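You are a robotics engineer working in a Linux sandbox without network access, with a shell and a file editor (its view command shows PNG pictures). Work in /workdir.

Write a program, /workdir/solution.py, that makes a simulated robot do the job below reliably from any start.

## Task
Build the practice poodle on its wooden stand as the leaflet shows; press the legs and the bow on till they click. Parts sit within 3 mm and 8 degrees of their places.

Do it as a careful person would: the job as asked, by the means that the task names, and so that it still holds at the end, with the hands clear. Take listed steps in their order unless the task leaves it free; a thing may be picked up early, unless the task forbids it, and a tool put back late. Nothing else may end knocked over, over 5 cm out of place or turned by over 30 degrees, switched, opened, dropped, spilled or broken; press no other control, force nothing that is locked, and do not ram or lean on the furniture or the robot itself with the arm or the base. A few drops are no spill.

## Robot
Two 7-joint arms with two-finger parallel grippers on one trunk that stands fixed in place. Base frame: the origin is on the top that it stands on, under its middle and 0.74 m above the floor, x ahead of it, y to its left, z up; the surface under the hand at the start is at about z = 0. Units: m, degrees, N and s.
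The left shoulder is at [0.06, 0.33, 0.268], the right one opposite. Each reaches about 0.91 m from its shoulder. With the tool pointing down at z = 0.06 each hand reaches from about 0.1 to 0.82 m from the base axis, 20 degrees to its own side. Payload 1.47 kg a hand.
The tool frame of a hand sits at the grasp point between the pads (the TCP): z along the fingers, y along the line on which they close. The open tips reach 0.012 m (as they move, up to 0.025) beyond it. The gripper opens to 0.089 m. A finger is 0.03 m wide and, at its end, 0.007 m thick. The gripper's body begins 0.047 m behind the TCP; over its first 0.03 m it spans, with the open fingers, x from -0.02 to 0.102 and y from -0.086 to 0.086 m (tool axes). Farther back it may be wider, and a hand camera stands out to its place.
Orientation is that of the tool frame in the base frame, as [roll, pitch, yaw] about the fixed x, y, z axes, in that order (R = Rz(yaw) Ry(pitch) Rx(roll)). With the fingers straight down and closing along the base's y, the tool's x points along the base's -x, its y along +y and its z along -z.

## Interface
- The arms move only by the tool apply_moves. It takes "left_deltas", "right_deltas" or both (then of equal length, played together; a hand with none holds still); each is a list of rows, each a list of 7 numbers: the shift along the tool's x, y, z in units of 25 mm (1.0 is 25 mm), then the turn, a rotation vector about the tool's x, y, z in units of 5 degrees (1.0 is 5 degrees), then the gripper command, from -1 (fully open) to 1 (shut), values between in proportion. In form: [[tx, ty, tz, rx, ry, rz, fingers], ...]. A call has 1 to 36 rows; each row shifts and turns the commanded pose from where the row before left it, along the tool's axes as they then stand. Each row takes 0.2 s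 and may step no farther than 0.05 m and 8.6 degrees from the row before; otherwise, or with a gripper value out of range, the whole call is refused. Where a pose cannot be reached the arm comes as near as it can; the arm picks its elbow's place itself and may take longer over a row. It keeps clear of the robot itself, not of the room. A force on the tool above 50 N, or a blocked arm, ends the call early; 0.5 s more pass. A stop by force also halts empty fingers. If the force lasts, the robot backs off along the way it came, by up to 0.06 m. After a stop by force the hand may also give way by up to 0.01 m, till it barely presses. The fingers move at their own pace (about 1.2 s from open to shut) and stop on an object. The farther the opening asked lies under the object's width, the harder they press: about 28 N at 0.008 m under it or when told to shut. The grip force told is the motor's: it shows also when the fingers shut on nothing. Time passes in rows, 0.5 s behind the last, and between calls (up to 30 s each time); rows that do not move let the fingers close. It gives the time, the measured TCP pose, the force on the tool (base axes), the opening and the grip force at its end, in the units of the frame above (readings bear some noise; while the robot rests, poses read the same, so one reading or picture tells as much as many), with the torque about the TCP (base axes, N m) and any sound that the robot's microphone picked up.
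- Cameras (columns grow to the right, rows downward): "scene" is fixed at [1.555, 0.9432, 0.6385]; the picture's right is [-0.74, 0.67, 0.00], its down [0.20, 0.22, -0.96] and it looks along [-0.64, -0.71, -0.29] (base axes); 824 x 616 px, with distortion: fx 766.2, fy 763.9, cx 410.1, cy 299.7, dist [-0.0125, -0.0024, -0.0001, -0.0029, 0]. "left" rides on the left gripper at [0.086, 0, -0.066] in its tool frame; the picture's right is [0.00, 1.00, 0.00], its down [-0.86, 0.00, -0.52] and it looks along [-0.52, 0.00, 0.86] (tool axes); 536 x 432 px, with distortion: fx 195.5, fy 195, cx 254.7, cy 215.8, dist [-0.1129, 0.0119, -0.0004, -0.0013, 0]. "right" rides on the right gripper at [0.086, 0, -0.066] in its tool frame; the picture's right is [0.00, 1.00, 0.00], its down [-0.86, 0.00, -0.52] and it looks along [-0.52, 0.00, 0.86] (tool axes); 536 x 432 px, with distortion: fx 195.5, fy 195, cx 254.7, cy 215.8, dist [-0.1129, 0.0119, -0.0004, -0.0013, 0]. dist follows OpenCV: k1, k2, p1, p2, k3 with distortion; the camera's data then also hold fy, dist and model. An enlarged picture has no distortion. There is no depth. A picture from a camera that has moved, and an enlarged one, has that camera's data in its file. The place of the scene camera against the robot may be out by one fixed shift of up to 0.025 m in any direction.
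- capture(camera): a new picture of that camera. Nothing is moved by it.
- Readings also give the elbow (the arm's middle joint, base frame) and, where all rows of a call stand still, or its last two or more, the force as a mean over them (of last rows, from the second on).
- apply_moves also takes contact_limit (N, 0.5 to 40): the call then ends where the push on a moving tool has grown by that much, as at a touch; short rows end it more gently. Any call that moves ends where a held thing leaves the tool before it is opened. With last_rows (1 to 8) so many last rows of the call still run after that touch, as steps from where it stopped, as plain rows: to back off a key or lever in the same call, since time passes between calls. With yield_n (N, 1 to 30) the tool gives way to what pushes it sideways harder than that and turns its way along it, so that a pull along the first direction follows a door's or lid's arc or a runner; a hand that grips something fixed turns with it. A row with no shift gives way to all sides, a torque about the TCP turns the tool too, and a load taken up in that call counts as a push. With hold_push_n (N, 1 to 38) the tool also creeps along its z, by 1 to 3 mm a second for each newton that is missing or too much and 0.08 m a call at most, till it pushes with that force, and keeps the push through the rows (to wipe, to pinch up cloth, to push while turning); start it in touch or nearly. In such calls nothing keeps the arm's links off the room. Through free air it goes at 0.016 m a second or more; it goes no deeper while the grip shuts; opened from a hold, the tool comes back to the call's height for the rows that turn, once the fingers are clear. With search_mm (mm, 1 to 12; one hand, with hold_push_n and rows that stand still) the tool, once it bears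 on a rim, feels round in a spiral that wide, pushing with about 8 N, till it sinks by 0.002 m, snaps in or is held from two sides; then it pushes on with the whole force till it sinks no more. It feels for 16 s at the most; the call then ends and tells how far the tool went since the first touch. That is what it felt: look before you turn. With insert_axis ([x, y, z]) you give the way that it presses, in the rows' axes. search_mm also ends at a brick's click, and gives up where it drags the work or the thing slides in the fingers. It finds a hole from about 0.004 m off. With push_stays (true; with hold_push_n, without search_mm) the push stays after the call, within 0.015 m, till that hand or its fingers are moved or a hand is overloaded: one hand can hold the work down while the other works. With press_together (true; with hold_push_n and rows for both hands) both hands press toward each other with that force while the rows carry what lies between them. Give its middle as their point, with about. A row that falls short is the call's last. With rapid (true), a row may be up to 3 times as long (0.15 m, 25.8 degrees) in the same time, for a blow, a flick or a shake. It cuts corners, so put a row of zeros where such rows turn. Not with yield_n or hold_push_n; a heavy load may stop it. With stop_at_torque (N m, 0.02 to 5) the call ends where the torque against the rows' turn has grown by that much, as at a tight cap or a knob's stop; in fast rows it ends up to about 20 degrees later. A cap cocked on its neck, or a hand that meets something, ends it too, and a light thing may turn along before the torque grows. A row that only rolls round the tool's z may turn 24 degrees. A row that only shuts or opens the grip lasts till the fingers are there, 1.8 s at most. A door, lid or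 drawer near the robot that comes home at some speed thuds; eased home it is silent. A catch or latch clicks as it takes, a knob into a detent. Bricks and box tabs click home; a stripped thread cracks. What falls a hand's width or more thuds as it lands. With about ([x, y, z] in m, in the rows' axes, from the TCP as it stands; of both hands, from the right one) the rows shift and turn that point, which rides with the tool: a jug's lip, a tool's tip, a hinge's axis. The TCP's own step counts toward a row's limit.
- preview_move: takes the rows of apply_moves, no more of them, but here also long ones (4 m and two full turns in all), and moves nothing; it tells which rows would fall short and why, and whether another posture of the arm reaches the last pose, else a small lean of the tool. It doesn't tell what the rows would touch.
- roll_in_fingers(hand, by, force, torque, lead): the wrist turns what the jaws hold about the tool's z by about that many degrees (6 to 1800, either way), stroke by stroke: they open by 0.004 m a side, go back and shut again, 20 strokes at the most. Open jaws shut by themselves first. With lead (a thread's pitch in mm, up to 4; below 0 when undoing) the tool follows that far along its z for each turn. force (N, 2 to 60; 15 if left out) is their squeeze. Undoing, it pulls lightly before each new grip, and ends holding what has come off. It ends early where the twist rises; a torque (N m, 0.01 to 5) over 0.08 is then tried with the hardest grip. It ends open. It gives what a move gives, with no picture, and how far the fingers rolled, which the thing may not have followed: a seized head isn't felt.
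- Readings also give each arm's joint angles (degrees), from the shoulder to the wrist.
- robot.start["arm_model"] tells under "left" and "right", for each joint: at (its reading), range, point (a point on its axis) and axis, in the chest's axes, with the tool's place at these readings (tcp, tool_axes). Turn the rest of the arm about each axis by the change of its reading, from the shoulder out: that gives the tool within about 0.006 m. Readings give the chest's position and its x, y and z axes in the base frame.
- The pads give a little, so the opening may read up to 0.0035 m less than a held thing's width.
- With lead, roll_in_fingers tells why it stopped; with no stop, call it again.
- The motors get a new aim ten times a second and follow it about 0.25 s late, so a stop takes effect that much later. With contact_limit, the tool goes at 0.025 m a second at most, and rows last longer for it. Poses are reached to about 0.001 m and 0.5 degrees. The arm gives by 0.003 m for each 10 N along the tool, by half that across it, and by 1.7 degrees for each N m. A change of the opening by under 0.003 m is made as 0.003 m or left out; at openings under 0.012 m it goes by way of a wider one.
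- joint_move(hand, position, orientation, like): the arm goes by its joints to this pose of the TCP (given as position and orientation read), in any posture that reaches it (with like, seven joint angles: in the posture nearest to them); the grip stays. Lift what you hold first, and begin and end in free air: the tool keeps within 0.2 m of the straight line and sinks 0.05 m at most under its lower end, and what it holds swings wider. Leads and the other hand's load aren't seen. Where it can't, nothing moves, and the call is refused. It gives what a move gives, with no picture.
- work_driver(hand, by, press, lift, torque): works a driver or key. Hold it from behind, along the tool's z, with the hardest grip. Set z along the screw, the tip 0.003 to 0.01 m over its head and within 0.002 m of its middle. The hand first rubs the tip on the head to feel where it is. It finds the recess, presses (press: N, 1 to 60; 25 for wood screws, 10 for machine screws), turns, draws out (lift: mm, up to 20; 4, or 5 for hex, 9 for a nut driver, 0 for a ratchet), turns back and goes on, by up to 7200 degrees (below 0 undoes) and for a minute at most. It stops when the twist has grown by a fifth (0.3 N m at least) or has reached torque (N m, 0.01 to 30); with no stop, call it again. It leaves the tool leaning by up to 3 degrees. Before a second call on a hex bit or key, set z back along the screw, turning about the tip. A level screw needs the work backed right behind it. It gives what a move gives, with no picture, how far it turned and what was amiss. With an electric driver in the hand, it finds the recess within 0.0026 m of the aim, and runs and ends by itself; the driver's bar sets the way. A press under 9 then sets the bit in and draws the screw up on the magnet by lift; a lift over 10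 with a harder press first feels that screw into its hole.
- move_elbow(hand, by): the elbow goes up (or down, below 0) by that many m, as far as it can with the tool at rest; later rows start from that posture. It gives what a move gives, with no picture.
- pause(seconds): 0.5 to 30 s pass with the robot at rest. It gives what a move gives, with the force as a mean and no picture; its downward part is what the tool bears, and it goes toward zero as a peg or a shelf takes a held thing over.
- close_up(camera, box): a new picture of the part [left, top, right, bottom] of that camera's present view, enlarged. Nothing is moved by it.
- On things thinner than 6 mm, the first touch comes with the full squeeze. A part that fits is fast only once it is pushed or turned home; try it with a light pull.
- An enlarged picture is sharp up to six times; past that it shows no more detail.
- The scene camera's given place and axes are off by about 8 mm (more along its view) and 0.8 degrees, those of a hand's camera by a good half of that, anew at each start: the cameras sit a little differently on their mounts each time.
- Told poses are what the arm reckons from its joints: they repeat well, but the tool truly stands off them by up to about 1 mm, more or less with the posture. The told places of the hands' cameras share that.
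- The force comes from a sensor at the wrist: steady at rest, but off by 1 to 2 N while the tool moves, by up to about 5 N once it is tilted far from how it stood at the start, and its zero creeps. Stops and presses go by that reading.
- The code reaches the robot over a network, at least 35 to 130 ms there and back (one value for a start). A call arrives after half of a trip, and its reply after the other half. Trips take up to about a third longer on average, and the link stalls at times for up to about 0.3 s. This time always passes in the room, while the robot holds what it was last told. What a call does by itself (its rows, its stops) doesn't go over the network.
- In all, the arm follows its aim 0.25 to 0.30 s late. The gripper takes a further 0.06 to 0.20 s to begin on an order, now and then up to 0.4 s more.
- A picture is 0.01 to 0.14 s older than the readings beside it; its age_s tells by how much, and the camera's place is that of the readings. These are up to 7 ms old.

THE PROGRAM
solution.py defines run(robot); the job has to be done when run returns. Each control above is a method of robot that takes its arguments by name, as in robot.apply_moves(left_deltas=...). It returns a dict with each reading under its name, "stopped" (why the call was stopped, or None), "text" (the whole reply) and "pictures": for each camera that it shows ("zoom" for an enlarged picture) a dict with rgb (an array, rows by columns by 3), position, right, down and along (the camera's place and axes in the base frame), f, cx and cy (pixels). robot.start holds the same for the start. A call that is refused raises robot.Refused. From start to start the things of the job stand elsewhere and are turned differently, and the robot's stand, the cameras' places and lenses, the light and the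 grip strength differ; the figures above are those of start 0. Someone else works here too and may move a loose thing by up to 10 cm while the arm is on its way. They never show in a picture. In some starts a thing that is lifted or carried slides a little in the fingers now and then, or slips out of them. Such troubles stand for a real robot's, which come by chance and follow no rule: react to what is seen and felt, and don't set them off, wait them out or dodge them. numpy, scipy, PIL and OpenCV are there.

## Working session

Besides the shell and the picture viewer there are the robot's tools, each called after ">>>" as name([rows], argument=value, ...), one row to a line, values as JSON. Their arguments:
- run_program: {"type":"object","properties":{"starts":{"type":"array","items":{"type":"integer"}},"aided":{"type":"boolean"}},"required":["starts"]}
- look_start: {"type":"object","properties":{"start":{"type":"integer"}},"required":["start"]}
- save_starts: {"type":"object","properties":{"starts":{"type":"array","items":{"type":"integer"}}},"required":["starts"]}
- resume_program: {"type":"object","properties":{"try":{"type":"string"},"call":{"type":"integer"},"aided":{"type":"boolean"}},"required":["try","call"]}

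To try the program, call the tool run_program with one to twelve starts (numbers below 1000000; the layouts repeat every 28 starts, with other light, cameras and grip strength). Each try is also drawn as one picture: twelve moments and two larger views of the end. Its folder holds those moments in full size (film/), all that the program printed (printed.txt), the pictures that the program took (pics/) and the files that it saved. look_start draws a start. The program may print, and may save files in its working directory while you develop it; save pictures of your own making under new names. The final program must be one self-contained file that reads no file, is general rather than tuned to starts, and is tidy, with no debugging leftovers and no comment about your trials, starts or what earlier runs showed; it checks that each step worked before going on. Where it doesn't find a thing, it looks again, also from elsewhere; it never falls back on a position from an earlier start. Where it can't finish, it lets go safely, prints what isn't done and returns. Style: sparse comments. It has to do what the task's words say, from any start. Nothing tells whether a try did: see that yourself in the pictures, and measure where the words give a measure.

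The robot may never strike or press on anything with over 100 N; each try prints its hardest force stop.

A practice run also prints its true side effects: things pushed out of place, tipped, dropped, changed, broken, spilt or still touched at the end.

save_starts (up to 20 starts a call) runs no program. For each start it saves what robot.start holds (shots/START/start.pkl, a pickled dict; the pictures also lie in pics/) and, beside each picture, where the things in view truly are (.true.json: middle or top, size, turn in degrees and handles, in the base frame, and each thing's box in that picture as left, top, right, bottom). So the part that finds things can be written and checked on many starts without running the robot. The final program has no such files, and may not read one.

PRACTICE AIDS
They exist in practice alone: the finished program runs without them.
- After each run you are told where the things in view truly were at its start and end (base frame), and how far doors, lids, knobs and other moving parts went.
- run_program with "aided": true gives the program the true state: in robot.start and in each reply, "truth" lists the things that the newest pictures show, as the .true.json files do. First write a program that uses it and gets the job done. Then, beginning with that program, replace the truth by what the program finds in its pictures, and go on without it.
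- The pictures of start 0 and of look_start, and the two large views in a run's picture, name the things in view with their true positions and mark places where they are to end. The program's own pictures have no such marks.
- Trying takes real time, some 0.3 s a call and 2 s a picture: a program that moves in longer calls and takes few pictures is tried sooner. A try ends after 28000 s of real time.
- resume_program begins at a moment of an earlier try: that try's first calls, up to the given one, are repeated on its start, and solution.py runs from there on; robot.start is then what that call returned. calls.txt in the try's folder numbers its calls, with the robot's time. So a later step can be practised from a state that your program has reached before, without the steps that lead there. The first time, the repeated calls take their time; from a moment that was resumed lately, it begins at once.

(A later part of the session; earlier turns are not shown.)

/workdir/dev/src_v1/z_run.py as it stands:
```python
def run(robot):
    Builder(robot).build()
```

```bash
cd /workdir && cat src/e_plan.py src/f_bench.py
```

```text
# ---------------------------------------------------------------- planning

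SLACK = 9.0


def hand_boxes(opening):
    """One half of the hand as boxes in the tool frame, each given by its low and its high corner."""
    gap, tip, knuckle = opening / 2, fingertip(opening), 54 + 0.39 * opening
    return np.array([[(-15, gap, tip - 41), (15, gap + 6.5, tip)],
                     [(-8, gap, tip - 41), (8, gap + 13.5, tip - 9)],
                     [(-12, gap + 4, -70), (12, (gap + 15 + knuckle) / 2, tip - 44)],
                     [(-12, gap + 15, -70), (12, knuckle, -31 - 0.3 * opening)],
                     [(-27, 0, -90), (27, 53, -47)],
                     [(78, 0, -95), (108, 15, -62)],
                     [(-57, 0, -290), (45, 50, -85)]], float)


def clearance(points, p, R, boxes):
    """The distance, up to 25, from the points to the boxes of a tool in this pose."""
    q = (points - p) @ R
    q[:, 1] = np.abs(q[:, 1])
    q = q[((q > boxes[:, 0].min(0) - 25) & (q < boxes[:, 1].max(0) + 25)).all(1)]
    outside = np.maximum(np.maximum(boxes[:, :1] - q, q - boxes[:, 1:]), 0)
    return float(np.sqrt((outside ** 2).sum(2).min(initial=25 ** 2)))


def lowest(p, R, boxes):
    return p[2] + (boxes * [R[2, 0], -abs(R[2, 1]), R[2, 2]]).min(1).sum(1).min()


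@dataclass
class Hold:
    """A part's pose in the tool frame. Only an exact hold is good for putting the part on the poodle."""
    kind: Kind
    p: np.ndarray
    R: np.ndarray
    width: float
    cost: float
    exact: bool

    def thing(self, p, R):
        return Thing(self.kind, p + R @ self.p, R @ self.R)

    def tool(self, thing):
        """The tool's pose at which the held part lies like the thing."""
        axes = thing.R @ self.R.T
        return thing.p - axes @ self.p, axes

    @cached_property
    def points(self):
        return self.p + self.kind.points @ self.R.T

    @cached_property
    def boxes(self):
        points = np.c_[self.points[:, 0], np.abs(self.points[:, 1]), self.points[:, 2]]
        return np.vstack([hand_boxes(self.width), [[points.min(0), points.max(0)]]])


@lru_cache(maxsize=None)
def holds(kind):
    """All the ways to hold this kind of part."""
    centre, grips = np.zeros(3), [(tool_axes(0), kind.width, True)]
    if kind.name == "body":
        centre, grips = np.array([8.0, 0, 0]), [(tool_axes(180), kind.width, True), (tool_axes(0), kind.width, False)]
    if kind.name == "head":
        grips = [(tool_axes(heading), kind.width, heading % 90 == 0) for heading in range(0, 360, 30)]
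    if kind.name == "bow":
        grips = [(tool_axes(0, 90) @ turn("z", roll), 19 if roll % 180 else kind.width, roll == 0)
                 for roll in range(0, 360, 90)]
    found = []
    for (axes, width, exact), height, lean, offset, depth in product(
            grips, kind.grips, range(-120, 121, 12), (0, -6, 6, -10, 10), (6, 4.5, 3)):
        R = axes @ turn("y", lean)
        p = centre + height * UP - R @ [offset, 0, fingertip(width) - depth]
        cost = abs(lean) / 6 + abs(offset) / 4 + (6 - depth) / 2 + abs(height - kind.grips[0]) / 2
        found.append(Hold(kind, -R.T @ p, R.T, width, cost, exact and abs(lean) <= 36))
    return sorted(found, key=lambda hold: hold.cost)


def best_pose(arm, hold, things, room, floor, most=np.inf):
    """The cheapest of the things' poses for the arm to come down to with this hold, and its cost."""
    boxes, best, options = hand_boxes(hold.width + SLACK), None, []
    for thing in things:
        p, R = hold.tool(thing)
        if R[2, 2] < 0.1 and lowest(p, R, hold.boxes[:-1]) > floor(thing.middle) + 1.2:
            twist = abs(wrap(heading_of(R) - arm.azimuth(p)))
            options.append((twist / 50 + max(twist - 120, 0) / 10 + 10 * abs(R[2, 1]), p, R, thing))
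    for cost, p, R, thing in sorted(options, key=lambda option: option[0]):
        if cost >= most:
            break
        gap = clearance(room, p, R, boxes)
        cost += max(8 - gap, 0) / 2 + 3 * max(4 - gap, 0)
        if gap > 0.5 and cost < most and arm.reaches(R, p, p + (hold.kind.height / 2 + 55) * UP):
            most, best = cost, thing
    return best, most


def plan_move(arm, thing, goals, room, floor, exact):
    """The best hold that takes the thing to one of the goals, with the two poses; None if there is none."""
    plan, most, twins = None, np.inf, thing.twins()
    for hold in holds(thing.kind):
        if hold.cost >= most:
            break
        if exact and not hold.exact:
            continue
        start, first = best_pose(arm, hold, twins, room, floor, most - hold.cost)
        if start and clearance(hold.points, 0, np.eye(3), hand_boxes(hold.width + SLACK)) > 1:
            goal, second = best_pose(arm, hold, goals, room, floor, most - hold.cost - first)
            if goal:
                plan, most = (hold, start, goal), hold.cost + first + second
    return plan


# ---------------------------------------------------------------- the bench

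class Bench:
    """What is known of the table, and the ways of getting about on it and looking at it."""

    def __init__(self, robot):
        self.arms = {side: Arm(robot, side) for side in ("left", "right")}
        self.stand, self.trays, self.loose, self.places = None, {}, [], []
        self.hold, self.busy, self.done = None, None, 0

    def seat(self, step, stand=None):
        stand = stand or self.stand
        return Thing(step.kind, stand.point(*step.seat), stand.R)

    def floor(self, p):
        if (np.abs((p - self.stand.p) @ self.stand.R)[:2] < (100, 60)).all():
            return 18.0
        return TRAY_FLOOR if any(tray.inset(p) > 0 for tray in self.trays.values()) else 0.0

    def layout(self):
        """The point between the trays, and axes with x pointing away from the leaflet."""
        left, right = self.trays["left"].centre, self.trays["right"].centre
        return (left + right) / 2, turn("z", bearing(left - right) - 90)

    def room(self, without=None):
        """Points on all that the hands must keep clear of."""
        things = [thing for thing in self.loose if thing is not without]
        clouds = [thing.points for thing in (*things, self.stand, *map(self.seat, STEPS[:self.done]))]
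        edge = np.linspace(-1, 1, 120)
        outline = np.array([*product(edge, (-1, 1)), *product((-1, 1), edge)])
        for tray, inset in product(self.trays.values(), (0, 4)):
            clouds.append(tray.centre + np.c_[outline * (tray.half - inset), np.full(480, TRAY_RIM)] @ tray.axes.T)
        middle, axes = self.layout()
        leaflet = [(-185 - 0.7 * z, y, z) for y in range(-240, 241, 12) for z in range(0, 265, 12)]
        return np.vstack([*clouds, middle + leaflet @ axes.T])

    def boxes(self, arm):
        return self.hold.boxes if self.hold else hand_boxes(arm.width)

    def leeway(self, arm, room, poses):
        boxes = self.boxes(arm)
        return min(min(clearance(room, p, R, boxes), lowest(p, R, boxes) - TRAY_RIM) for p, R in poses)

    def travel(self, arm, p, R):
        """Goes up, swings across by the joints, clear of everything, and comes down to the pose."""
        room, ends, best = self.room(), (arm.aim, (p, R)), (0, None)
        places, joints = [arm.aim[0], p], [arm.joints, arm.posture(p, R)]
        if joints[1] is None:
            raise Failed(f"out of the {arm.side} arm's reach")
        low = 400 if arm.R[:, 2] @ R[:, 2] < 0.5 else p[2] if self.hold else min(p[2], arm.p[2])
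        for z in np.arange(low, max(low, 440) + 1, 20):
            for i, (place, axes) in enumerate(ends):
                raised = arm.posture(at_height(place, z), axes) if z > place[2] + 5 else None
                if raised is not None:
                    places[i], joints[i] = at_height(place, z), raised
            gap = self.leeway(arm, room, [arm.forward(between)[:2] for between in np.linspace(*joints, 25)])
            best = max(best, (gap, list(places)), key=lambda option: option[0])
            if gap >= 20:
                break
        if best[0] < 5:
            raise Failed(f"no free way for the {arm.side} arm")
        start, end = best[1]
        if start[2] > arm.aim[0][2]:
            arm.move(start, step=25)
        arm.swing(end, R)
        if end[2] > p[2]:
            arm.move(p)

    def hover(self, arm, p, R, spot):
        """Brings the camera over the spot, at a height from which the tool can go level to above p."""
        room = self.room()
        for share in (1, 0.5, 0):
            line = np.linspace(p + share * at_height(spot - R @ arm.camera - p, 0), p, 6)
            while self.leeway(arm, room, [(q, R) for q in line]) < 20:
                line += 10 * UP
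            if arm.reaches(R, line[0], line[-1]):
                return self.travel(arm, line[0], R)
        return self.travel(arm, p, R)

    def park(self, arm):
        p, R = at_height(arm.shoulder + [420, 0, 0], 420), tool_axes(0, 10)
        if arm is self.busy:
            self.travel(arm, p, R)
        else:
            arm.swing(p, R)
        self.busy = None

    def use(self, side):
        if self.busy not in (None, self.arms[side]):
            self.park(self.busy)
        self.busy = self.arms[side]
        return self.busy

    def sides(self, p):
        """The two sides, the one first whose arm gets to p more easily."""
        return sorted(self.arms, key=lambda side: apart(p, self.arms[side].shoulder))

    def find_stand(self, view):
        near = self.stand and view.match_yaw(view.match(self.stand, 15, 2.0, STAND[:1]), 0.7, 1.2, STAND[:1])
        if not near or near.score < 0.4:
            centre = self.stand.p if self.stand else np.array([480.0, 0, 0])
            found = view.scan(Thing(KINDS["stand"], np.zeros(3)), centre, 250, 4, range(0, 180, 10), 1)
            if not found or found[0].score < 0.45:
                return False
            facing = self.stand.yaw if self.stand else 100
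            near = found[0].turned(180 * UP * (abs(wrap(found[0].yaw - facing)) > 90))
        mark(view, [near])
        self.stand = near
        return True

    def calibrate(self, arm):
        """Finds how the hand's camera sits on its mount, from the stand's pins seen from several sides."""
        views, azimuth = [], arm.azimuth(self.stand.p)
        for heading, lean, back, z in ((0, 0, 86, 190), (-110, 0, 0, 130), (0, 0, 0, 130), (110, 0, 0, 130),
                                       (60, -20, 0, 110)):
            arm.swing(at_height(self.stand.p - back * toward(azimuth + heading), z), tool_axes(azimuth + heading, lean))
            views.append(arm.look(self.stand.point(0, 0, 30), 80))

        def misses(x):
            tops = x[6:].reshape(4, 3)
            errors = [[10 * (tops[:, 2].mean() - 38)]]
            for view, k, uv in sights:
                view.remount(x[:6])
                errors.append((view.pixel(tops[k]) - uv) / view.f * np.linalg.norm(view.eye - tops[k]))
            return np.concatenate(errors)

        stand, mount = self.stand, arm.mount
        for reach in (12, 4):
            sights = []
            for view in views:
                view.remount(mount)
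                pins = view.match(stand, 1.5 * reach, 0.8, STAND[1:])
                for k, (x, y) in enumerate(LEG_PLACES):
                    seen = view.match(view.match(pins, reach, 0.4, pin(4, 18, 38, x, y)), 1, 0.2, pin(4, 28, 38, x, y))
                    if seen.score > 0.3 and view.shows(seen.point(x, y, 38), 15):
                        sights.append((view, k, view.pixel(seen.point(x, y, 38))))
            guess = np.concatenate([mount] + [stand.point(x, y, 38) for x, y in LEG_PLACES])
            fit = least_squares(misses, guess, loss="soft_l1", f_scale=0.3)
            mount, tops = fit.x[:6], fit.x[6:].reshape(4, 3)
            stand = replace(stand, p=at_height(tops.mean(0), 0), R=turn("z", bearing([1, -1, 1, -1] @ tops)))
        dbg("cal", arm.side, len(sights), np.abs(fit.fun).mean(), np.abs(fit.fun).max(), fit.x[:6])
        if len(sights) < 16 or np.percentile(np.abs(fit.fun), 90) > 0.6:
            return False
        arm.mount, self.stand = mount, stand
        return True

    def get_ready(self, arm):
        for ahead, inward in ((0, 0), (60, 0.3), (-20, 0.45), (60, 0)):
            arm.swing(at_height(arm.shoulder * [1, 1 - inward, 1] + [420 + ahead, 0, 0], 420), tool_axes(0, 10))
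            view = arm.look()
            view.white = arm.white = table_white(view, np.array([420.0, 0.3 * arm.shoulder[1], 0]))
            if self.find_stand(view) and self.calibrate(arm):
                view.remount(arm.mount)
                for tray in find_trays(view, self.stand.p, 600, 3):
                    if (tray.centre - self.stand.p)[1] * arm.shoulder[1] > 0:
                        self.trays[arm.side] = tray
                        return self.park(arm)
        raise Failed("the stand or a tray was not found")

    def look_over(self, arm, centre, radius=230):
        azimuth, nearest = arm.azimuth(centre), 320
        if arm.side == "right":
            azimuth, nearest = max(azimuth, -5), 490
        eye = at_height(arm.shoulder + toward(azimuth) * np.clip(apart(centre, arm.shoulder), nearest, 560), 500)
        R = tool_axes(azimuth, 10)
        self.travel(arm, eye - R @ arm.camera, R)
        return arm.look(at_height(centre, 0), radius)

    def missing(self, kind):
        return sum(step.kind is kind for step in STEPS[self.done:]) - sum(thing.kind is kind for thing in self.loose)

    def is_new(self, thing):
        """False for a part that is known already, and for a print on the leaflet."""
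        middle, axes = self.layout()
        x, y, _ = (thing.middle - middle) @ axes
        known = (*self.loose, *map(self.seat, STEPS[:self.done]))
        return (x > -215 or abs(y) > 260) and all(np.linalg.norm(thing.middle - other.middle) > 16 for other in known)

    def recognise(self, view, thing):
        """The resting part, if the picture shows it there."""
        kind = thing.kind
        thing = view.match(thing.lowered(self.floor(thing.middle)), 5, kind.grain)
        sharp = view.match(thing, 2, 0.7, kind.mark).score if kind.mark else thing.score - 0.25
        mark(view, [thing], "sharp %.2f" % sharp)
        return thing if sharp > 0.25 and thing.score > 0.35 and thing.score + sharp > 0.85 else None

    def take_stock(self, arm):
        """Looks over the arm's tray, forgets the parts that have gone and notes those that have turned up."""
        tray, first = self.trays[arm.side], all(side != arm.side for side, _ in self.places)
        centre = tray.centre + tray.axes[:, 1] * (30 if arm.side == "left" else 0)
        view = self.look_over(arm, centre)
        for tray in find_trays(view, tray.centre, 300, 1.5):
            if first or apart(tray.centre, self.trays[arm.side].centre) > 5:
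                self.trays[arm.side] = tray
        for thing in [thing for thing in self.loose if view.shows(thing.middle, 20)]:
            seen = view.match(thing, 6, thing.kind.grain)
            if seen.score < 0.3 or apart(seen.p, thing.p) > 4:
                mark(view, [seen], "gone")
                self.loose.remove(thing)
        kinds = [kind for kind in KINDS.values() if kind.side == arm.side and self.missing(kind) > 0]
        for kind in sorted(kinds, key=lambda k: k.mark is None):
            model = Thing(kind, np.zeros(3), kind.rest).lowered(TRAY_FLOOR)
            for guess in view.scan(model, centre, 250, kind.grain, (0,) if kind.round else range(0, 360, 15)):
                thing = self.missing(kind) > 0 and self.is_new(guess) and self.recognise(view, guess)
                self.note(arm, thing if first or not thing else self.inspect(arm, thing))

    def note(self, arm, thing):
        if thing:
            self.loose.append(thing)
            self.places.append((arm.side, thing.p))

    def hunt(self, kind, last):
        """Looks all over the table for a part that may have fallen or rolled."""
        own, other = (self.trays[side] for side in sorted(self.trays, key=lambda side: side != kind.side))
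        outward = own.centre + 0.3 * (own.centre - other.centre)
        lies = [kind.rest, turn("y", 45), turn("y", 92), turn("y", 135)]
        if not kind.round:
            lies = [np.eye(3)] + [turn(axis, tilt) for axis in "xy" for tilt in (-90, -45, 45, 90)]
        tried = []
        for centre in (last, own.centre, self.stand.point(0, 90, 0), self.stand.point(0, -90, 0), outward, other.centre):
            arm = self.use(self.sides(centre)[0])
            view = self.look_over(arm, centre, 260)
            guesses = []
            for R in lies:
                yaws = (0,) if kind.round and R is kind.rest else range(0, 360, 20)
                guesses += view.scan(Thing(kind, np.zeros(3), R).lowered(TRAY_FLOOR), centre, 280, 1.4 * kind.grain, yaws, 8)
            fresh = [t for t in guesses if self.is_new(t) and all(apart(t.middle, p) > 20 for p in tried)]
            mark(view, distinct(fresh, 3), "hunt")
            for guess in distinct(fresh, 3):
                if guess.score > 0.38:
                    tried.append(guess.middle)
                    self.note(arm, self.inspect(arm, guess))
                    if self.missing(kind) <= 0:
                        return

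    def inspect(self, arm, guess):
        """The part near the guess, as it shows from three sides; None if it isn't there."""
        kind, views, room = guess.kind, [], self.room()
        arm.grip(OPEN)
        for heading in arm.azimuth(guess.middle) + np.array([-110, 0, 110]):
            for z, back, lean in product(kind.height + np.array([75, 120, 180]), (130, 70), (0, 24, -24)):
                R = tool_axes(heading, lean)
                p = at_height(guess.middle + back * toward(heading) - R @ arm.camera, z)
                if self.leeway(arm, room, [(p, R)]) >= 20 and arm.reaches(R, p):
                    self.travel(arm, p, R)
                    views.append(arm.look(guess.middle, kind.size + 25))
                    break
        if len(views) < 2:
            return guess if guess.tilt < 1 and guess.score > 0.5 else None
        floor = self.floor(guess.middle)
        thing = min(fit_pose(views, guess, floor).twins(), key=lambda twin: twin.tilt)
        dbg("inspected", thing.middle, "tilt", thing.tilt, "low", thing.points[:, 2].min(), [mark(v, [thing]) for v in views] and "")
        if thing.score < 0.4 or not self.is_new(thing):
            return None
        if thing.tilt < 7:
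            upward = (thing.R @ kind.rest.T)[:, 2]
            thing = thing.turned(np.cross(upward, UP) * thing.tilt / max(np.hypot(*upward[:2]), 1e-9))
        return thing.lowered(floor) if thing.tilt < 1 and thing.points[:, 2].min() < floor + 3 else thing

    def free_spots(self, arm, kind):
        """Roomy places to set a part down, away from where parts have stood on the trays' pegs."""
        middle, axes = self.layout()
        spots = middle + np.array(list(product(range(-140, 141, 14), range(-392, 393, 14), [0]))) @ axes.T
        taken = np.vstack([self.room(), *(p for _, p in self.places)])
        space = KDTree(taken[:, :2]).query(spots[:, :2])[0] - kind.radius
        found = []
        for spot, gap in zip(spots[space > 8], space[space > 8]):
            merit = min(gap, 35) + 15 * (self.floor(spot) == TRAY_FLOOR) - abs(apart(spot, arm.shoulder) - 450) / 10
            found.append(replace(Thing(kind, spot, kind.rest).lowered(self.floor(spot)), score=merit))
        return [spot.turned(yaw * UP) for spot in distinct(found, 6) for yaw in range(0, 360, 30)]
```

```bash
cd /workdir && cat src/g_build.py src/z_run.py; cat dev/build.py dev/lib.py dev/ed.py dev/sum.sh dev/show.py
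```

```text
# ---------------------------------------------------------------- building

PROBES = [(0, 0), (2, 0), (-2, 0), (4, 0), (-4, 0), (6, 0), (-6, 0), (0, 2), (0, -2)]


class Builder(Bench):
    def __init__(self, robot):
        super().__init__(robot)
        self.last, self.snags, self.doubts = None, [], []

    def measure(self, arm, thing):
        kind = thing.kind
        view = arm.look(thing.middle, kind.size + 12)
        seen = view.match(thing, 8, 0.9)
        if not kind.round:
            seen = view.match_yaw(seen, 2, 0.9)
        mark(view, [seen], "meas")
        if seen.score < 0.35:
            raise Failed(f"the {kind.name} is no longer where it was")
        if kind.mark and thing.tilt < 1:
            seen = view.match(seen, 2, 0.25, kind.mark)
            if not kind.round:
                seen = view.match_yaw(seen, 0.5, 0.3, kind.mark)
            mark(view, [seen], "mark")
        return seen

    def confirm(self, arm, thing):
        view = arm.look(thing.middle, thing.kind.size + 15)
        here, around = (view.match(thing, reach, 0.9) for reach in (2, 12))
        mark(view, [here], "confirm %s %.2f " % (arm.R.T @ (around.p - thing.p), around.score))
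        if here.score < max(0.22, 0.8 * around.score):
            raise Failed(f"the {thing.kind.name} has moved")

    def pick(self, arm, known, hold, thing):
        """Takes the known part; thing is the one of its twins that the hold is meant for."""
        kind = thing.kind
        arm.grip(hold.width + SLACK)
        p, R = hold.tool(thing)
        over = (thing.points[:, 2].max() - lowest(p, R, self.boxes(arm)) + 8) * UP
        self.hover(arm, p + over + 30 * UP, R, thing.middle)
        self.loose.remove(known)
        thing = self.measure(arm, thing)
        p, R = hold.tool(thing)
        arm.move((at_height(p, arm.aim[0][2] - 10), R), p + over, step=30)
        self.confirm(arm, thing)
        if not arm.feel(p, 5, 5) and arm.p[2] > p[2] + 1.5:
            self.snags.append(arm.p + arm.R @ [0, (hold.width + SLACK) / 2 + 3, fingertip(hold.width)])
            raise Failed(f"something is in the way to the {kind.name}")
        self.confirm(arm, thing)
        arm.grip(hold.width - 10)
        dbg("hold", arm.R.T @ (thing.p - arm.p) - hold.p, arm.width)
        if not arm.gripping or arm.width > hold.width + 4:
            raise Failed(f"the {kind.name} was not gripped")
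        x, _, z = arm.R.T @ (thing.p - arm.p)
        self.hold, self.snags = replace(hold, p=np.array([x, hold.p[1], z]), R=arm.R.T @ thing.R), []

    def let_go(self, arm):
        """Opens the fingers and lifts them clear of the part."""
        top = self.hold.thing(arm.p, arm.R).points[:, 2].max()
        arm.grip(self.hold.width + SLACK)
        self.hold = None
        arm.move(arm.aim[0] + (top + 25 - lowest(arm.p, arm.R, self.boxes(arm)[:1])) * UP, step=25)

    def set_down(self, arm, goal=None):
        hold = self.hold
        goal = goal or best_pose(arm, hold, self.free_spots(arm, hold.kind), self.room(), self.floor)[0]
        if not goal:
            raise Failed(f"no room to set the {hold.kind.name} down")
        p, R = hold.tool(goal)
        self.hover(arm, p + 40 * UP, R, p + R @ arm.camera)
        arm.move(p + 15 * UP, step=25)
        arm.feel(p - 8 * UP, 3, 3)
        dbg("setdown", goal.p, arm.p - p)
        self.places.append((arm.side, goal.p))
        self.last = goal.p
        self.let_go(arm)
        self.note(arm, self.inspect(arm, goal))

    def fetch(self, step):
        """Takes a part for the step in a hold that can put it on; else moves it to a better place and returns None."""
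        kind = step.kind
        self.take_stock(self.use(kind.side))
        if self.missing(kind) > 0:
            self.hunt(kind, self.last)
        things = sorted((t for t in self.loose if t.kind is kind), key=lambda t: apart(t.p, self.stand.p))
        for exact, thing in product((True, False), things):
            room = np.vstack([self.room(without=thing), *self.snags])
            for side in self.sides(thing.p) if thing.tilt < 1 or not exact else []:
                goals = self.seat(step).twins() if exact else self.free_spots(self.arms[side], kind)
                plan = plan_move(self.arms[side], thing, goals, room, self.floor, exact)
                if plan:
                    hold, start, goal = plan
                    dbg("plan", side, exact, hold.cost, hold.p, "clear", [clearance(room, *hold.tool(t), hand_boxes(hold.width + SLACK)) // .1 / 10 for t in plan[1:]])
                    arm, self.last = self.use(side), thing.p
                    self.pick(arm, thing, hold, start)
                    return (arm, self.stand.R.T @ goal.R) if exact else self.set_down(arm, goal)
        self.snags = []
        raise Failed(f"the {kind.name} is out of reach" if things else f"no {kind.name} was found")

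    def find_peg(self, arm, step):
        """The stand's pose as judged by the step's peg."""
        points = np.vstack([piece.points for piece in step.peg])
        view = arm.look(self.stand.point(*points.mean(0)), np.ptp(points[:, 1]) / 2 + 18)
        seen = view.match(view.match(self.stand, 6, 0.5, step.peg), 1, 0.2, step.peg)
        mark(view, [seen], "peg %s" % (seen.p - self.stand.p)[:2])
        return seen

    def line_up(self, arm, step, lie):
        """Brings the held part over its peg and returns its seat."""
        def aim(stand):
            seat = self.seat(step, stand)
            return replace(seat, R=seat.R @ lie)

        over = (step.top - step.seat[2] + 15 + 1.3 * min(step.kind.radius, 30)) * UP
        for _ in range(3):
            before = self.stand
            p, R = self.hold.tool(aim(before))
            self.hover(arm, p + over + 10 * UP, R, self.seat(step).p)
            stand_seen = R[2, 2] < -0.7 and self.find_stand(arm.look(before.p, 140))
            sights = [self.find_peg(arm, step)]
            if not stand_seen and sights[0].score < 0.35:
                self.find_stand(self.look_over(arm, before.p))
            elif apart(self.seat(step).p, self.seat(step, before).p) < 10:
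                p, R = self.hold.tool(aim(self.stand))
                arm.move((at_height(p, arm.aim[0][2]), R), p + over, step=25)
                best = max(sights + [self.find_peg(arm, step)], key=lambda sight: sight.score)
                return aim(best if best.score > 0.35 else self.stand)
        raise Failed(f"the place for the {step.kind.name} was not found")

    def insert(self, arm, step, seat):
        """Lowers the part over its peg; where it lands on top instead, feels for the hole to either side."""
        p, R = self.hold.tool(seat)
        rise = step.top - step.seat[2]
        for ahead, across in PROBES:
            if not arm.gripping:
                raise Failed(f"the {step.kind.name} slipped out of the fingers")
            aim = p + ahead * np.cross(UP, R[:, 1]) + across * R[:, 1]
            arm.move(at_height(arm.aim[0], max(arm.p[2], p[2] + rise + 8)), aim + (rise + 8) * UP, step=12)
            for _ in range(6):
                before = arm.p[2]
                if arm.feel(aim - 8 * UP, 3 if rise < 25 else 5, 6) or arm.p[2] < p[2] + 2 or arm.p[2] > before - 0.5:
                    break
            dbg("inserted", arm.p - p, arm.force)
            if arm.p[2] - p[2] < min(rise - 3, 9):
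                return
        raise Failed(f"the {step.kind.name} would not go on")

    def press_home(self, arm, seat, forces):
        """Presses on the part with the shut fingertips, harder each time, till it clicks."""
        height = {"bow": 17, "body": 66}.get(seat.kind.name, seat.kind.height)
        top = seat.point(0, 0, height) + fingertip(0) * UP
        arm.grip(0)
        if arm.R[2, 2] > -0.999:
            self.travel(arm, top + 40 * UP, tool_axes(arm.azimuth(top) + (seat.yaw - arm.azimuth(top) + 90) % 180 - 90))
        arm.move(top + 10 * UP, step=15)
        touched = not arm.feel(top - 4 * UP, 3, 3)
        dbg("touch", arm.p - top)
        for force in forces if touched else ():
            arm.press(force)
            dbg("pressed", arm.p - top, arm.heard)
            if "snap" in arm.heard:
                break
        arm.move(top + 30 * UP)

    def sits(self, arm, seat):
        view = arm.look(seat.middle, seat.kind.size + 15)
        seen = view.match(seat, 6, 0.9)
        if not seat.kind.round:
            seen = view.match_yaw(seen, 2, 0.9)
        mark(view, [seen], "check %s %.1f " % ((seen.p - seat.p)[:2], wrap(seen.yaw - seat.yaw)))
        return seen.score > 0.25 and apart(seen.p, seat.p) < 3 and abs(wrap(seen.yaw - seat.yaw)) < 6

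    def mount(self, step, arm, lie):
        seat = self.line_up(arm, step, lie)
        arm.heard = ""
        self.insert(arm, step, seat)
        if step.clicks and "snap" not in arm.heard:
            arm.press(15)
        self.done += 1
        self.let_go(arm)
        if not self.sits(arm, seat):
            self.doubts.append(f"the {step.kind.name} may not sit right")
        if step.clicks and "snap" not in arm.heard:
            self.press_home(arm, seat, (28, 40, 40))
            if "snap" not in arm.heard:
                self.doubts.append(f"the {step.kind.name} was not heard to click")

    def recover(self, arm):
        """Leaves the hand empty and in the clear after something went wrong."""
        if self.hold and arm.gripping:
            return self.set_down(arm)
        if self.hold:
            self.hold, self.last = None, arm.p
        if arm.gripping:
            arm.grip(arm.width + SLACK + 6)
        if arm.reaches(arm.R, arm.p + 40 * UP):
            arm.move(arm.aim[0] + 40 * UP, step=20)

    def set_up(self):
        for arm in self.arms.values():
            self.park(arm)
        for arm in self.arms.values():
            self.get_ready(arm)
        for side in self.arms:
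            self.take_stock(self.use(side))
        self.last = self.stand.p

    def build(self):
        tries = 0
        while self.done < len(STEPS):
            step, before = STEPS[self.done], self.done
            snap(self)
            dbg("STEP", self.done, step.kind.name)
            try:
                fetched = self.fetch(step)
                if fetched:
                    self.mount(step, *fetched)
            except Failed as trouble:
                dbg("TROUBLE", trouble)
                print(f"{step.kind.name}: {trouble}")
                self.recover(self.busy)
            tries = 0 if self.done > before else tries + 1
            if tries == 8:
                raise Failed(f"the {step.kind.name} could not be put on")


def run(robot):
    builder = Builder(robot)
    try:
        builder.set_up()
        builder.build()
    except Failed as trouble:
        print(f"Stopped: {trouble}.")
        print("Not done:", ", ".join(step.kind.name for step in STEPS[builder.done:]))
    if builder.busy:
        builder.park(builder.busy)
    for doubt in builder.doubts:
        print(f"Unsure: {doubt}.")
import glob,sys,re,base64,pickle
src=''.join(open(f).read() for f in sorted(glob.glob('/workdir/src/[a-z]_*.py')))
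if 'final' in sys.argv:
    src=re.sub(r'(?m)^ *(dbg|mark|snap)\(.*\n','',src)
else:
    for a in sys.argv[1:]:
        if a.endswith('.pkl'):
            raw=open(a,'rb').read(); print('resume at call',pickle.loads(raw)['call'])
            src+='''
def restore(robot):
    import base64
    d=_pk.loads(base64.b64decode(%r)); b=Builder.__new__(Builder); T=lambda t:Thing(KINDS[t[0]],t[1],t[2])
    init=Arm.__init__
    def fake(a,r,side): a.__dict__.update(d['arms'][side]); a.robot=r; a.heard=''
    Arm.__init__=fake; b.__init__(robot)
    b.stand=T(d['stand']); b.loose=[T(t) for t in d['loose']]; b.trays={k:Tray(**t) for k,t in d['trays'].items()}; b.done=d['done']; _N[0]=d['call']; b.places=d['places']; b.last=d['last']; b.busy=b.arms.get(d['busy'])
    return b
def run(robot):
    b=restore(robot); b.build(); b.park(b.busy)
'''%base64.b64encode(raw)
        if a.endswith('.py'): src+='\n'+open(a).read()
    src+=open('/workdir/dev/debug.py').read()
open('/workdir/solution.py','w').write(src); compile(src,'s','exec'); print(len(src.splitlines()),'lines')
import glob,pickle,json,sys,time
for f in sorted(glob.glob('/workdir/src/[a-y]_*.py')): exec(compile(open(f).read(),f,'exec'))
np.set_printoptions(precision=2,suppress=True,linewidth=200)
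def hcat(ims,name='/workdir/v/a.png'):
    ims=[np.dstack([np.uint8(np.clip(m,0,1)*255)]*3) if m.ndim==2 else m for m in ims]
    H=max(m.shape[0] for m in ims)
    o=np.hstack([np.pad(m,((0,H-m.shape[0]),(0,4),(0,0))) for m in ims])
    if name: cv2.imwrite(name,o[...,::-1])
    return o
def vcat(ims,name='/workdir/v/a.png'):
    W=max(m.shape[1] for m in ims)
    o=np.vstack([np.pad(m,((0,4),(0,W-m.shape[1]),(0,0))) for m in ims])
    if name: cv2.imwrite(name,o[...,::-1])
    return o
def sheet(ims,cols=3,scale=1,name='/workdir/v/a.png'):
    if scale!=1: ims=[cv2.resize(m,None,fx=scale,fy=scale,interpolation=cv2.INTER_AREA) for m in ims]
    vcat([hcat(ims[k:k+cols],None) for k in range(0,len(ims),cols)],name)
def over(v,things,shape=None,txt='',im=None,label=True):
    im=np.ascontiguousarray(v.rgb.copy()) if im is None else im
    for t in things:
        side=np.sign(t.R[:,2]@(v.eye-t.p))
        for pc in shape or t.kind.shape:
            if pc.facing in (0,side):
                h=cv2.convexHull(np.rint(np.clip(v.pixel(t.p+pc.points@t.R.T),-1e4,1e4)*16).astype(np.int32)); cv2.polylines(im,[h],True,(0,255,0),1,cv2.LINE_AA,4)
        if label: cv2.putText(im,'%s %.2f'%(t.kind.name[:7],t.score),tuple(int(x) for x in v.pixel(t.middle)),0,0.45,(255,255,0),1,cv2.LINE_AA)
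    cv2.putText(im,txt,(3,16),0,0.55,(0,0,0),3,cv2.LINE_AA);cv2.putText(im,txt,(3,16),0,0.55,(255,255,0),1,cv2.LINE_AA)
    return im
import re
class F:
    def __init__(s,n):
        import glob; s.f=glob.glob(f'/workdir/src/{n}_*.py')[0] if len(n)==1 else n; s.s=open(s.f).read()
    def __enter__(s): return s
    def __exit__(s,*a):
        if a[0] is None: compile(s.s,s.f,'exec'); open(s.f,'w').write(s.s)
    def sub(s,a,b):
        assert s.s.count(a)==1,(s.s.count(a),a); s.s=s.s.replace(a,b)
    def fn(s,name,new):
        m=list(re.finditer(r'(?m)^( *)(def|class) %s\b'%name,s.s)); assert len(m)==1,(name,len(m)); m=m[0]
        e=re.compile(r'(?m)\n+(?=^ {0,%d}\S|\Z)'%len(m.group(1))).search(s.s,m.end())
        if new.strip(): s.s=s.s[:m.start()]+new.strip('\n')+s.s[e.start():]
        else: s.s=s.s[:m.start()]+s.s[e.end():]
#!/bin/bash
# compact per-step summary
python - "$@" <<'PY'
import sys,re
for d in sys.argv[1:]:
    print('==',d)
    line=''
    for l in open(d+'/log.txt'):
        l=l.rstrip(); m=re.match(r'\[(\d+) (\d+)\] (.*)',l)
        if not m: continue
        t=m.group(3)
        if t.startswith('STEP'):
            print(line); line='%s@%s:'%(t[5:],m.group(1)); continue
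        t=re.sub(r'\s+',' ',t).replace('[ ','[').strip()
        if re.match(r'[lr] (apply|joint|pause)',t):
            if 'heard' in t or 'hardest' in t or ('stopped' in t and 'changed' not in t and 'the force on the tool' not in t): line+=' <%s %s>'%(m.group(1),t[t.rfind('{'):].replace("'stopped': 'stopped in",'')[-50:])
            continue
        if t.startswith('pic'): continue
        if t.startswith('seen'):
            mm=re.match(r'seen (\d+) (confirm|check|peg|hand|meas|mark|gone|hunt)(.*?)\|.* s(\S+)',t)
            if mm: line+=' %s#%s%s%s'%(mm.group(2)[:4],mm.group(1),mm.group(3),mm.group(4))
            continue
        if t.startswith('placing'): continue
        line+=' '+t
    print(line)
PY
exec(open('/workdir/dev/lib.py').read())
def load(run): return pickle.load(open('/workdir/runs/%s/log.pkl'%run,'rb'))
def V(z): return View(z,z['mount'],z['white'])
def show(run,ids,cols=3,marks=True,scale=1):
    L=load(run); ims=[]
    for i in ids:
        z=L[i]; v=V(z)
        ims.append(over(v,[Thing(KINDS[k],p,R,s) for k,p,R,s in z['marks']][-12 if 'look_over' in z['tag'] else -1:] if marks else [],txt='%d %s'%(i,z['tag'])))
    sheet(ims,cols,scale)
if __name__=='__main__' and len(sys.argv)>2:
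    a=[x for x in sys.argv[2:] if x[0]!='-']
    show(sys.argv[1],[int(x) for x in a],4 if len(a)>9 else 3,'-n' not in sys.argv,0.7 if len(a)>9 else 1)
```

```bash
cd /workdir && cat dev/debug.py; nproc; python dev/build.py
```

```text
# ---- DEBUG
import pickle as _pk, time as _tm, inspect as _in, traceback as _tb
np.set_printoptions(precision=1,suppress=True,linewidth=200)
_LOG=[]; _OUT=open('log.txt','w'); _N=[0,0.0]
def dbg(*a):
    print('[%d %.0f]'%tuple(_N),*[round(float(x),2) if isinstance(x,(float,np.floating)) else x for x in a],file=_OUT,flush=True)
class _Spy:
    def __init__(s,r): s._r=r; s.start=r.start; s.Refused=r.Refused; s.last=None
    def __getattr__(s,n):
        if n.startswith('_'): raise AttributeError(n)
        f=getattr(s._r,n)
        def g(**k):
            _N[0]+=1
            try: r=f(**k)
            except Exception as e:
                dbg('REFUSED',n,e,{a:b for a,b in k.items() if 'deltas' not in a}); raise
            s.last=r; _N[1]=r.get('clock',_N[1])
            if n in('apply_moves','joint_move','pause'):
                h=k.get('hand') or ('left' if 'left_deltas' in k else 'right')
                ex={a:b for a,b in r.items() if not a.startswith(('left_','right_','chest','left joints','right joints','stopped in','stops so')) and a not in('clock','text','pictures','truth') and b}
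                dbg('   ',h[0],n[:5],len(k.get(h+'_deltas',[])),{a:b for a,b in k.items() if 'deltas' not in a} if n=='apply_moves' else '',np.array(r[h+'_position'])*1000,r[h+'_orientation'],'F',r[h+'_force'],'w',r[h+'_width']*1000,r[h+'_grasp_force'],[int(x) for x in r[h+'_joint angles']],{a[:12]:str(b)[:60] for a,b in ex.items()} or '')
            return r
        return g
_look=Arm.look
def _look2(self,target=None,radius=0.0):
    v=_look(self,target,radius); r=self.robot.last; z=dict(r['pictures']['zoom'])
    z.update(tag='/'.join(f.function for f in _in.stack(0)[1:3]),h=self.side,p=self.p,R=self.R,mount=self.mount,white=self.white,target=target,radius=radius,call=_N[0],truth=r.get('truth'),width=self.width,marks=[])
    v.n=len(_LOG); _LOG.append(z); dbg('  pic',v.n,z['tag']); return v
Arm.look=_look2
def mark(v,things,txt=''):
    if v.n<len(_LOG): _LOG[v.n]['marks']+=[(t.kind.name,t.p,t.R,t.score) for t in things]
    dbg('  seen',v.n,txt,*['| %s %s %.1f s%.2f'%(t.kind.name,t.p,t.yaw,t.score) for t in things])
def snap(b):
    T=lambda t:(t.kind.name,t.p,t.R)
    d=dict(arms={h:{k:v for k,v in a.__dict__.items() if k not in('robot','heard')} for h,a in b.arms.items()},stand=T(b.stand),loose=[T(t) for t in b.loose],trays={k:t.__dict__ for k,t in b.trays.items()},done=b.done,call=_N[0],places=b.places,last=b.last,busy=b.busy and b.busy.side)
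    _pk.dump(d,open('snap%d_%d.pkl'%(b.done,_N[0]),'wb'))
_run=run
def run(robot):
    t=_tm.time()
    try: _run(_Spy(robot))
    except Exception: print(_tb.format_exc()[-900:]); dbg(_tb.format_exc())
    finally:
        _pk.dump(_LOG,open('log.pkl','wb')); print('real',round(_tm.time()-t),'cpu',round(_tm.process_time()),'calls',_N,'pics',len(_LOG))
2
1366 lines
```

>>> run_program(starts=[0,9], aided=true)

```text
start 0: the program ran to its end; ended at 1011 s after 664 calls; force stops 0; side effects: none; picture: runs/016_start0/film.png
truly, at the start (base frame, m): poodle stand middle [0.544, 0.042, 0.019], turned -90.0 degrees; ankle pompom middle [0.532, -0.324, 0.018], turned 85.0 degrees; ankle pompom middle [0.536, -0.269, 0.018], turned 85.0 degrees; ankle pompom middle [0.541, -0.214, 0.018], turned 85.0 degrees; ankle pompom middle [0.545, -0.16, 0.018], turned 85.0 degrees; poodle body middle [0.397, -0.248, 0.064], turned 85.0 degrees; hip rosette middle [0.469, -0.319, 0.014], turned 85.0 degrees; hip rosette middle [0.474, -0.259, 0.014], turned 85.0 degrees; poodle tail middle [0.48, -0.154, 0.032], turned 85.0 degrees; tail pompom middle [0.478, -0.204, 0.02], turned 85.0 degrees; neck ruff middle [0.64, 0.234, 0.016], turned 82.0 degrees; poodle collar middle [0.485, 0.486, 0.006], turned 20.0 degrees; poodle head middle [0.454, 0.275, 0.041], turned 82.0 degrees; poodle ear middle [0.53, 0.239, 0.025], turned 82.0 degrees; poodle ear middle [0.598, 0.303, 0.025], turned 85.0 degrees; topknot middle [0.478, 0.401, 0.015], turned -85.0 degrees
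truly, at the end (base frame, m): poodle stand middle [0.543, 0.042, 0.019], turned -89.0 degrees; ankle pompom middle [0.563, -0.005, 0.048], turned 97.0 degrees; ankle pompom middle [0.563, 0.091, 0.048], turned 56.0 degrees; ankle pompom middle [0.523, -0.006, 0.048], turned 70.0 degrees; ankle pompom middle [0.522, 0.089, 0.048], turned 85.0 degrees; poodle body middle [0.544, 0.042, 0.163], turned 91.0 degrees; hip rosette middle [0.559, 0.003, 0.176], turned 85.0 degrees; hip rosette middle [0.529, 0.003, 0.176], turned 41.0 degrees; poodle tail middle [0.544, -0.029, 0.192], turned 101.0 degrees; tail pompom middle [0.545, -0.029, 0.222], turned 100.0 degrees; neck ruff middle [0.542, 0.093, 0.184], turned 69.0 degrees; poodle collar middle [0.543, 0.094, 0.201], turned -55.0 degrees; poodle head middle [0.543, 0.109, 0.245], turned 91.0 degrees; poodle ear middle [0.509, 0.092, 0.233], turned 98.0 degrees; poodle ear middle [0.577, 0.094, 0.233], turned 86.0 degrees; topknot middle [0.544, 0.093, 0.259], turned -158.0 degrees
bow: joint_move was refused: it found no way there; nothing moved
bow: something is in the way to the bow
bow: joint_move was refused: it found no way there; nothing moved
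bow: the place for the bow was not found
bow: the place for the bow was not found
real 1332 cpu 90 calls [664, 1011.4] pics 226

start 9: the program ran to its end; ended at 855 s after 547 calls; force stops 0; side effects: none; picture: runs/016_start9/film.png
truly, at the start (base frame, m): poodle stand middle [0.482, 0.011, 0.019], turned 88.0 degrees; ankle pompom middle [0.549, -0.385, 0.018], turned 89.0 degrees; ankle pompom middle [0.55, -0.33, 0.018], turned 89.0 degrees; ankle pompom middle [0.55, -0.275, 0.018], turned 89.0 degrees; ankle pompom middle [0.551, -0.22, 0.018], turned 89.0 degrees; poodle body middle [0.41, -0.318, 0.064], turned 89.0 degrees; hip rosette middle [0.486, -0.384, 0.014], turned 89.0 degrees; hip rosette middle [0.487, -0.324, 0.014], turned 89.0 degrees; poodle tail middle [0.486, -0.219, 0.032], turned 89.0 degrees; tail pompom middle [0.487, -0.269, 0.02], turned 89.0 degrees; neck ruff middle [0.615, 0.197, 0.016], turned 87.0 degrees; poodle collar middle [0.54, 0.307, 0.01], turned -82.0 degrees; poodle head middle [0.426, 0.223, 0.041], turned 87.0 degrees; poodle ear middle [0.505, 0.193, 0.025], turned 87.0 degrees; poodle ear middle [0.562, 0.259, 0.025], turned 83.0 degrees; topknot middle [0.459, 0.307, 0.015], turned -81.0 degrees
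truly, at the end (base frame, m): poodle stand middle [0.482, 0.011, 0.019], turned 88.0 degrees; ankle pompom middle [0.5, -0.038, 0.048], turned -157.0 degrees; ankle pompom middle [0.503, 0.058, 0.048], turned 102.0 degrees; ankle pompom middle [0.46, -0.036, 0.048], turned 87.0 degrees; ankle pompom middle [0.464, 0.059, 0.048], turned 75.0 degrees; poodle body middle [0.482, 0.011, 0.163], turned 88.0 degrees; hip rosette middle [0.497, -0.027, 0.176], turned 88.0 degrees; hip rosette middle [0.466, -0.027, 0.176], turned 40.0 degrees; poodle tail middle [0.48, -0.06, 0.192], turned 117.0 degrees; tail pompom middle [0.48, -0.06, 0.222], turned 107.0 degrees; neck ruff middle [0.383, 0.129, 0.02], turned 25.0 degrees; poodle collar middle [0.54, 0.307, 0.01], turned -82.0 degrees; poodle head middle [0.426, 0.223, 0.041], turned 87.0 degrees; poodle ear middle [0.505, 0.193, 0.025], turned 87.0 degrees; poodle ear middle [0.562, 0.259, 0.025], turned 83.0 degrees; topknot middle [0.459, 0.307, 0.015], turned -81.0 degrees
neck ruff: the neck ruff slipped out of the fingers
neck ruff: stopped (left hand): the arm was blocked (upper arm on something outside); the commanded pose is now the measured one
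neck ruff: the neck ruff is no longer where it was
neck ruff: the neck ruff is no longer where it was
neck ruff: the neck ruff is no longer where it was
neck ruff: the neck ruff is no longer where it was
neck ruff: the neck ruff is no longer where it was
neck ruff: the neck ruff is no longer where it was
Stopped: the neck ruff could not be put on.
Not done: neck ruff, collar, head, ear, ear, topknot, bow
real 1012 cpu 80 calls [547, 855.1] pics 187
```

```bash
cd /workdir && dev/sum.sh runs/016_start0 | tail -8; dev/sum.sh runs/016_start9 | tail -10
```

```text
18 topknot@449: plan left True 0.0 [0. 0. 27.3] clear [8.8, 10.0] meas#159 0.79 mark#159 0.84 conf#160 [1.2 -0.1 -0. ] 0.70 0.70 conf#161 [1.4 -0.1 0. ] 0.61 0.61 hold [-0.2 0. 1.1] 38.7 peg#163 [0.3 -0.5] 0.80 peg#164 [5.3 -3.6] 0.18 inserted [0.2 -0.8 -1.4] [-0.2 -0.5 -0.2] chec#165 [2.4 -0.9] 0.0 0.45
19 bow@470: plan left True 3.25 [-0. 0. 18.6] clear [2.6, 1.9] meas#167 0.86 mark#167 0.79 conf#168 [1. 0.3 -0. ] 0.80 0.80 conf#169 [1.3 0.5 -0. ] 0.77 0.77 hold [-0.2 0.1 1.1] 42.1 REFUSED joint_move it found no way there; nothing moved {'hand': 'left', 'position': [0.5432222347943573, 0.02790272461537697, 0.4], 'orientation': [-142.7660916064196, -89.87423205770683, -126.6285160537086], 'like': [7.636748763785846, 6.776230361113107, 0.018032217962371533, 114.69398838436979, 94.26171994834351, 82.89927180624295, -121.80723062872896]} TROUBLE joint_move was refused: it found no way there; nothing moved setdown [532.3 327.1 10.7] [-0.2 -0.1 -0.3] inspected [542.2 324.8 10.3] tilt 4.92 low 2.66
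19 bow@494: plan left True 0.75 [-10. 0. 18.6] clear [24.9, 5.0] meas#174 0.85 mark#174 0.78 conf#175 [0.7 0.6 0. ] 0.80 0.80 TROUBLE something is in the way to the bow
19 bow@503: inspected [542.2 324.8 10.4] tilt 2.83 low 3.05 plan left False 0.75 [-0. 10. 20.5] clear [20.7, 24.9] meas#180 0.86 mark#180 0.77 conf#181 [1.3 0.4 -0. ] 0.75 0.75 conf#182 [1.4 0. -0. ] 0.75 0.75 hold [-0.2 -0.3 0.3] 15.6 setdown [484.7 310.1 10.7] [0. 0.2 -0.1] inspected [485.1 321.2 10.5] tilt 3.61 low 2.9
19 bow@533: plan left True 2.25 [-16. 0. 18.6] clear [24.9, 8.1] meas#187 0.85 mark#187 0.77 conf#188 [0.8 0.5 -0. ] 0.77 0.77 conf#189 [1.2 0.6 -0. ] 0.74 0.74 hold [-0.2 -0.2 0.4] 42.1 REFUSED joint_move it found no way there; nothing moved {'hand': 'left', 'position': [0.5431283849318832, 0.027902267424258227, 0.4], 'orientation': [125.31790631748567, -89.82659626312105, -34.51270416428806], 'like': [7.687234935775962, 6.6139209787593245, 0.018358440345821236, 114.88484826879613, 94.39778358759963, 82.68697082539882, -121.63801571136977]} TROUBLE joint_move was refused: it found no way there; nothing moved setdown [579. 363.9 10.7] [-0.1 0.1 0.6] inspected [591. 364. 10.5] tilt 3.2 low 3.1
19 bow@557: plan left True 0.75 [-10. 0. 18.6] clear [20.1, 5.0] meas#194 0.86 mark#194 0.78 conf#195 [1. 0.2 0. ] 0.79 0.79 conf#196 [1.1 0.1 0. ] 0.76 0.76 hold [-0.3 0.1 0.8] 42.4 peg#197 [-0.5 -5.3] 0.01 peg#199 [4.6 -0.7] 0.02 peg#201 [1.2 -5. ] 0.01 TROUBLE the place for the bow was not found setdown [579.8 251. 10.7] [-0. -0. -0.3] inspected [591.3 251.1 10.3] tilt 4.0 low 2.99
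19 bow@599: plan left True 0.75 [-10. 0. 18.6] clear [24.9, 5.0] meas#207 0.85 mark#207 0.78 conf#208 [1. 0.2 -0. ] 0.79 0.79 conf#209 [1. -0.1 -0. ] 0.76 0.76 hold [-0.3 -0.3 0.8] 42.1 peg#210 [4. -7.7] 0.02 peg#212 [-0.7 -6.2] 0.01 peg#214 [-3.9 7.7] -0.00 TROUBLE the place for the bow was not found setdown [407.1 -170.8 10.7] [-0.1 -0.8 0. ] inspected [412.2 -180.4 10.2] tilt 5.38 low 2.42
19 bow@640: plan right True 8.0 [0.9 0. 24.1] clear [24.9, 4.4] meas#220 0.62 mark#220 0.50 conf#221 [0.2 -0.2 -0.1] 0.73 0.73 conf#222 [0.2 -0.2 -0.1] 0.67 0.67 hold [-0.1 0.3 0.6] 42.4 peg#223 [1.5 -2.8] 0.77 peg#224 [1.4 -2.7] 0.40 <659 : the force on the tool changed', 'heard': 'snap'}> inserted [0.1 0.3 -0.2] [-0.5 -0.5 -1.9] chec#225 [0.5 -0. ] -0.9 0.64
11 tail@316: plan right True 0.0 [0. 0. 46.9] clear [10.2, 5.6] meas#106 0.75 mark#106 0.79 conf#107 [0.6 0.1 -0. ] 0.78 0.78 conf#108 [0.3 0.5 -0. ] 0.71 0.71 hold [0.2 0.1 -0.5] 12.8 peg#110 [0.6 0. ] 0.68 peg#111 [0.6 0.2] 0.62 inserted [0.3 0.2 0.1] [-0.2 0.2 0.9] chec#112 [0.8 1. ] 0.0 0.48
12 tail pompom@337: plan right True 0.0 [0. 0. 31.5] clear [24.9, 16.6] meas#114 0.92 conf#115 [0.3 0.1 -0. ] 0.92 0.92 conf#116 [-0. -0.2 -0. ] 0.76 0.76 hold [0.1 -0.7 0.4] 27.2 peg#118 [0.6 -0.3] 0.67 peg#119 [1.1 -0.1] 0.59 inserted [0.5 0.3 1.2] [-0.4 0. 0.7] chec#120 [0.3 -0.6] 0.0 0.88
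13 neck ruff@358: plan left True 0.0 [0. 0. 25.8] clear [20.6, 8.1] meas#122 0.80 mark#122 0.93 conf#123 [-0.2 0.1 0. ] 0.78 0.78 conf#124 [-0.6 0.2 0. ] 0.70 0.70 hold [-0.5 -0.1 1.3] 47.2 peg#126 [0.4 0.4] 0.74 peg#127 [0.2 0.5] 0.67 TROUBLE the neck ruff slipped out of the fingers
13 neck ruff@376: hunt#129 0.38 <381 {'heard': 'thud'}> inspected [461. 304. 11.8] tilt 18.18 low -5.83 <389 blocked (upper arm on something outside); the co'}> TROUBLE stopped (left hand): the arm was blocked (upper arm on something outside); the commanded pose is now the measured one
13 neck ruff@390: hunt#134 0.40 inspected [461. 302.5 15.6] tilt 5.59 low 2.04 inspected [382.6 128.1 20.2] tilt 37.8 low -2.19 plan left False 0.75 [0. 0. 27.3] clear [5.5, 24.9] meas#141 0.03 TROUBLE the neck ruff is no longer where it was
13 neck ruff@414: hunt#143 0.54 inspected [462.5 309.4 10.6] tilt 8.66 low -3.95 inspected [382.6 128.3 20.3] tilt 37.55 low -2.0 plan left False 2.5 [10. 0. 25.8] clear [5.0, 17.6] meas#150 0.01 TROUBLE the neck ruff is no longer where it was
13 neck ruff@441: hunt#152 0.53 inspected [455.1 305.5 11.4] tilt 10.0 low -3.7 inspected [382.6 128.2 20.3] tilt 35.55 low -1.55 plan left False 1.5 [0. 0. 28.8] clear [7.8, 24.9] meas#159 0.10 TROUBLE the neck ruff is no longer where it was
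13 neck ruff@468: hunt#161 0.53 inspected [462.8 309.4 10.4] tilt 8.66 low -4.16 inspected [382.7 128.4 20.3] tilt 37.55 low -2.02 plan left False 2.5 [10. 0. 25.8] clear [4.9, 17.6] meas#168 0.01 TROUBLE the neck ruff is no longer where it was
13 neck ruff@495: hunt#170 0.53 inspected [457.5 309.3 12.9] tilt 15.96 low -4.1 inspected [382.4 128. 20.2] tilt 35.55 low -1.7 plan left False 1.5 [0. 0. 28.8] clear [7.9, 24.9] meas#177 0.11 TROUBLE the neck ruff is no longer where it was
13 neck ruff@519: hunt#179 0.53 inspected [455.2 305.8 11.4] tilt 10.0 low -3.68 inspected [382.5 128.4 20.2] tilt 35.55 low -1.62 plan left False 1.5 [0. 0. 28.8] clear [7.7, 24.9] meas#186 0.10 TROUBLE the neck ruff is no longer where it was
```

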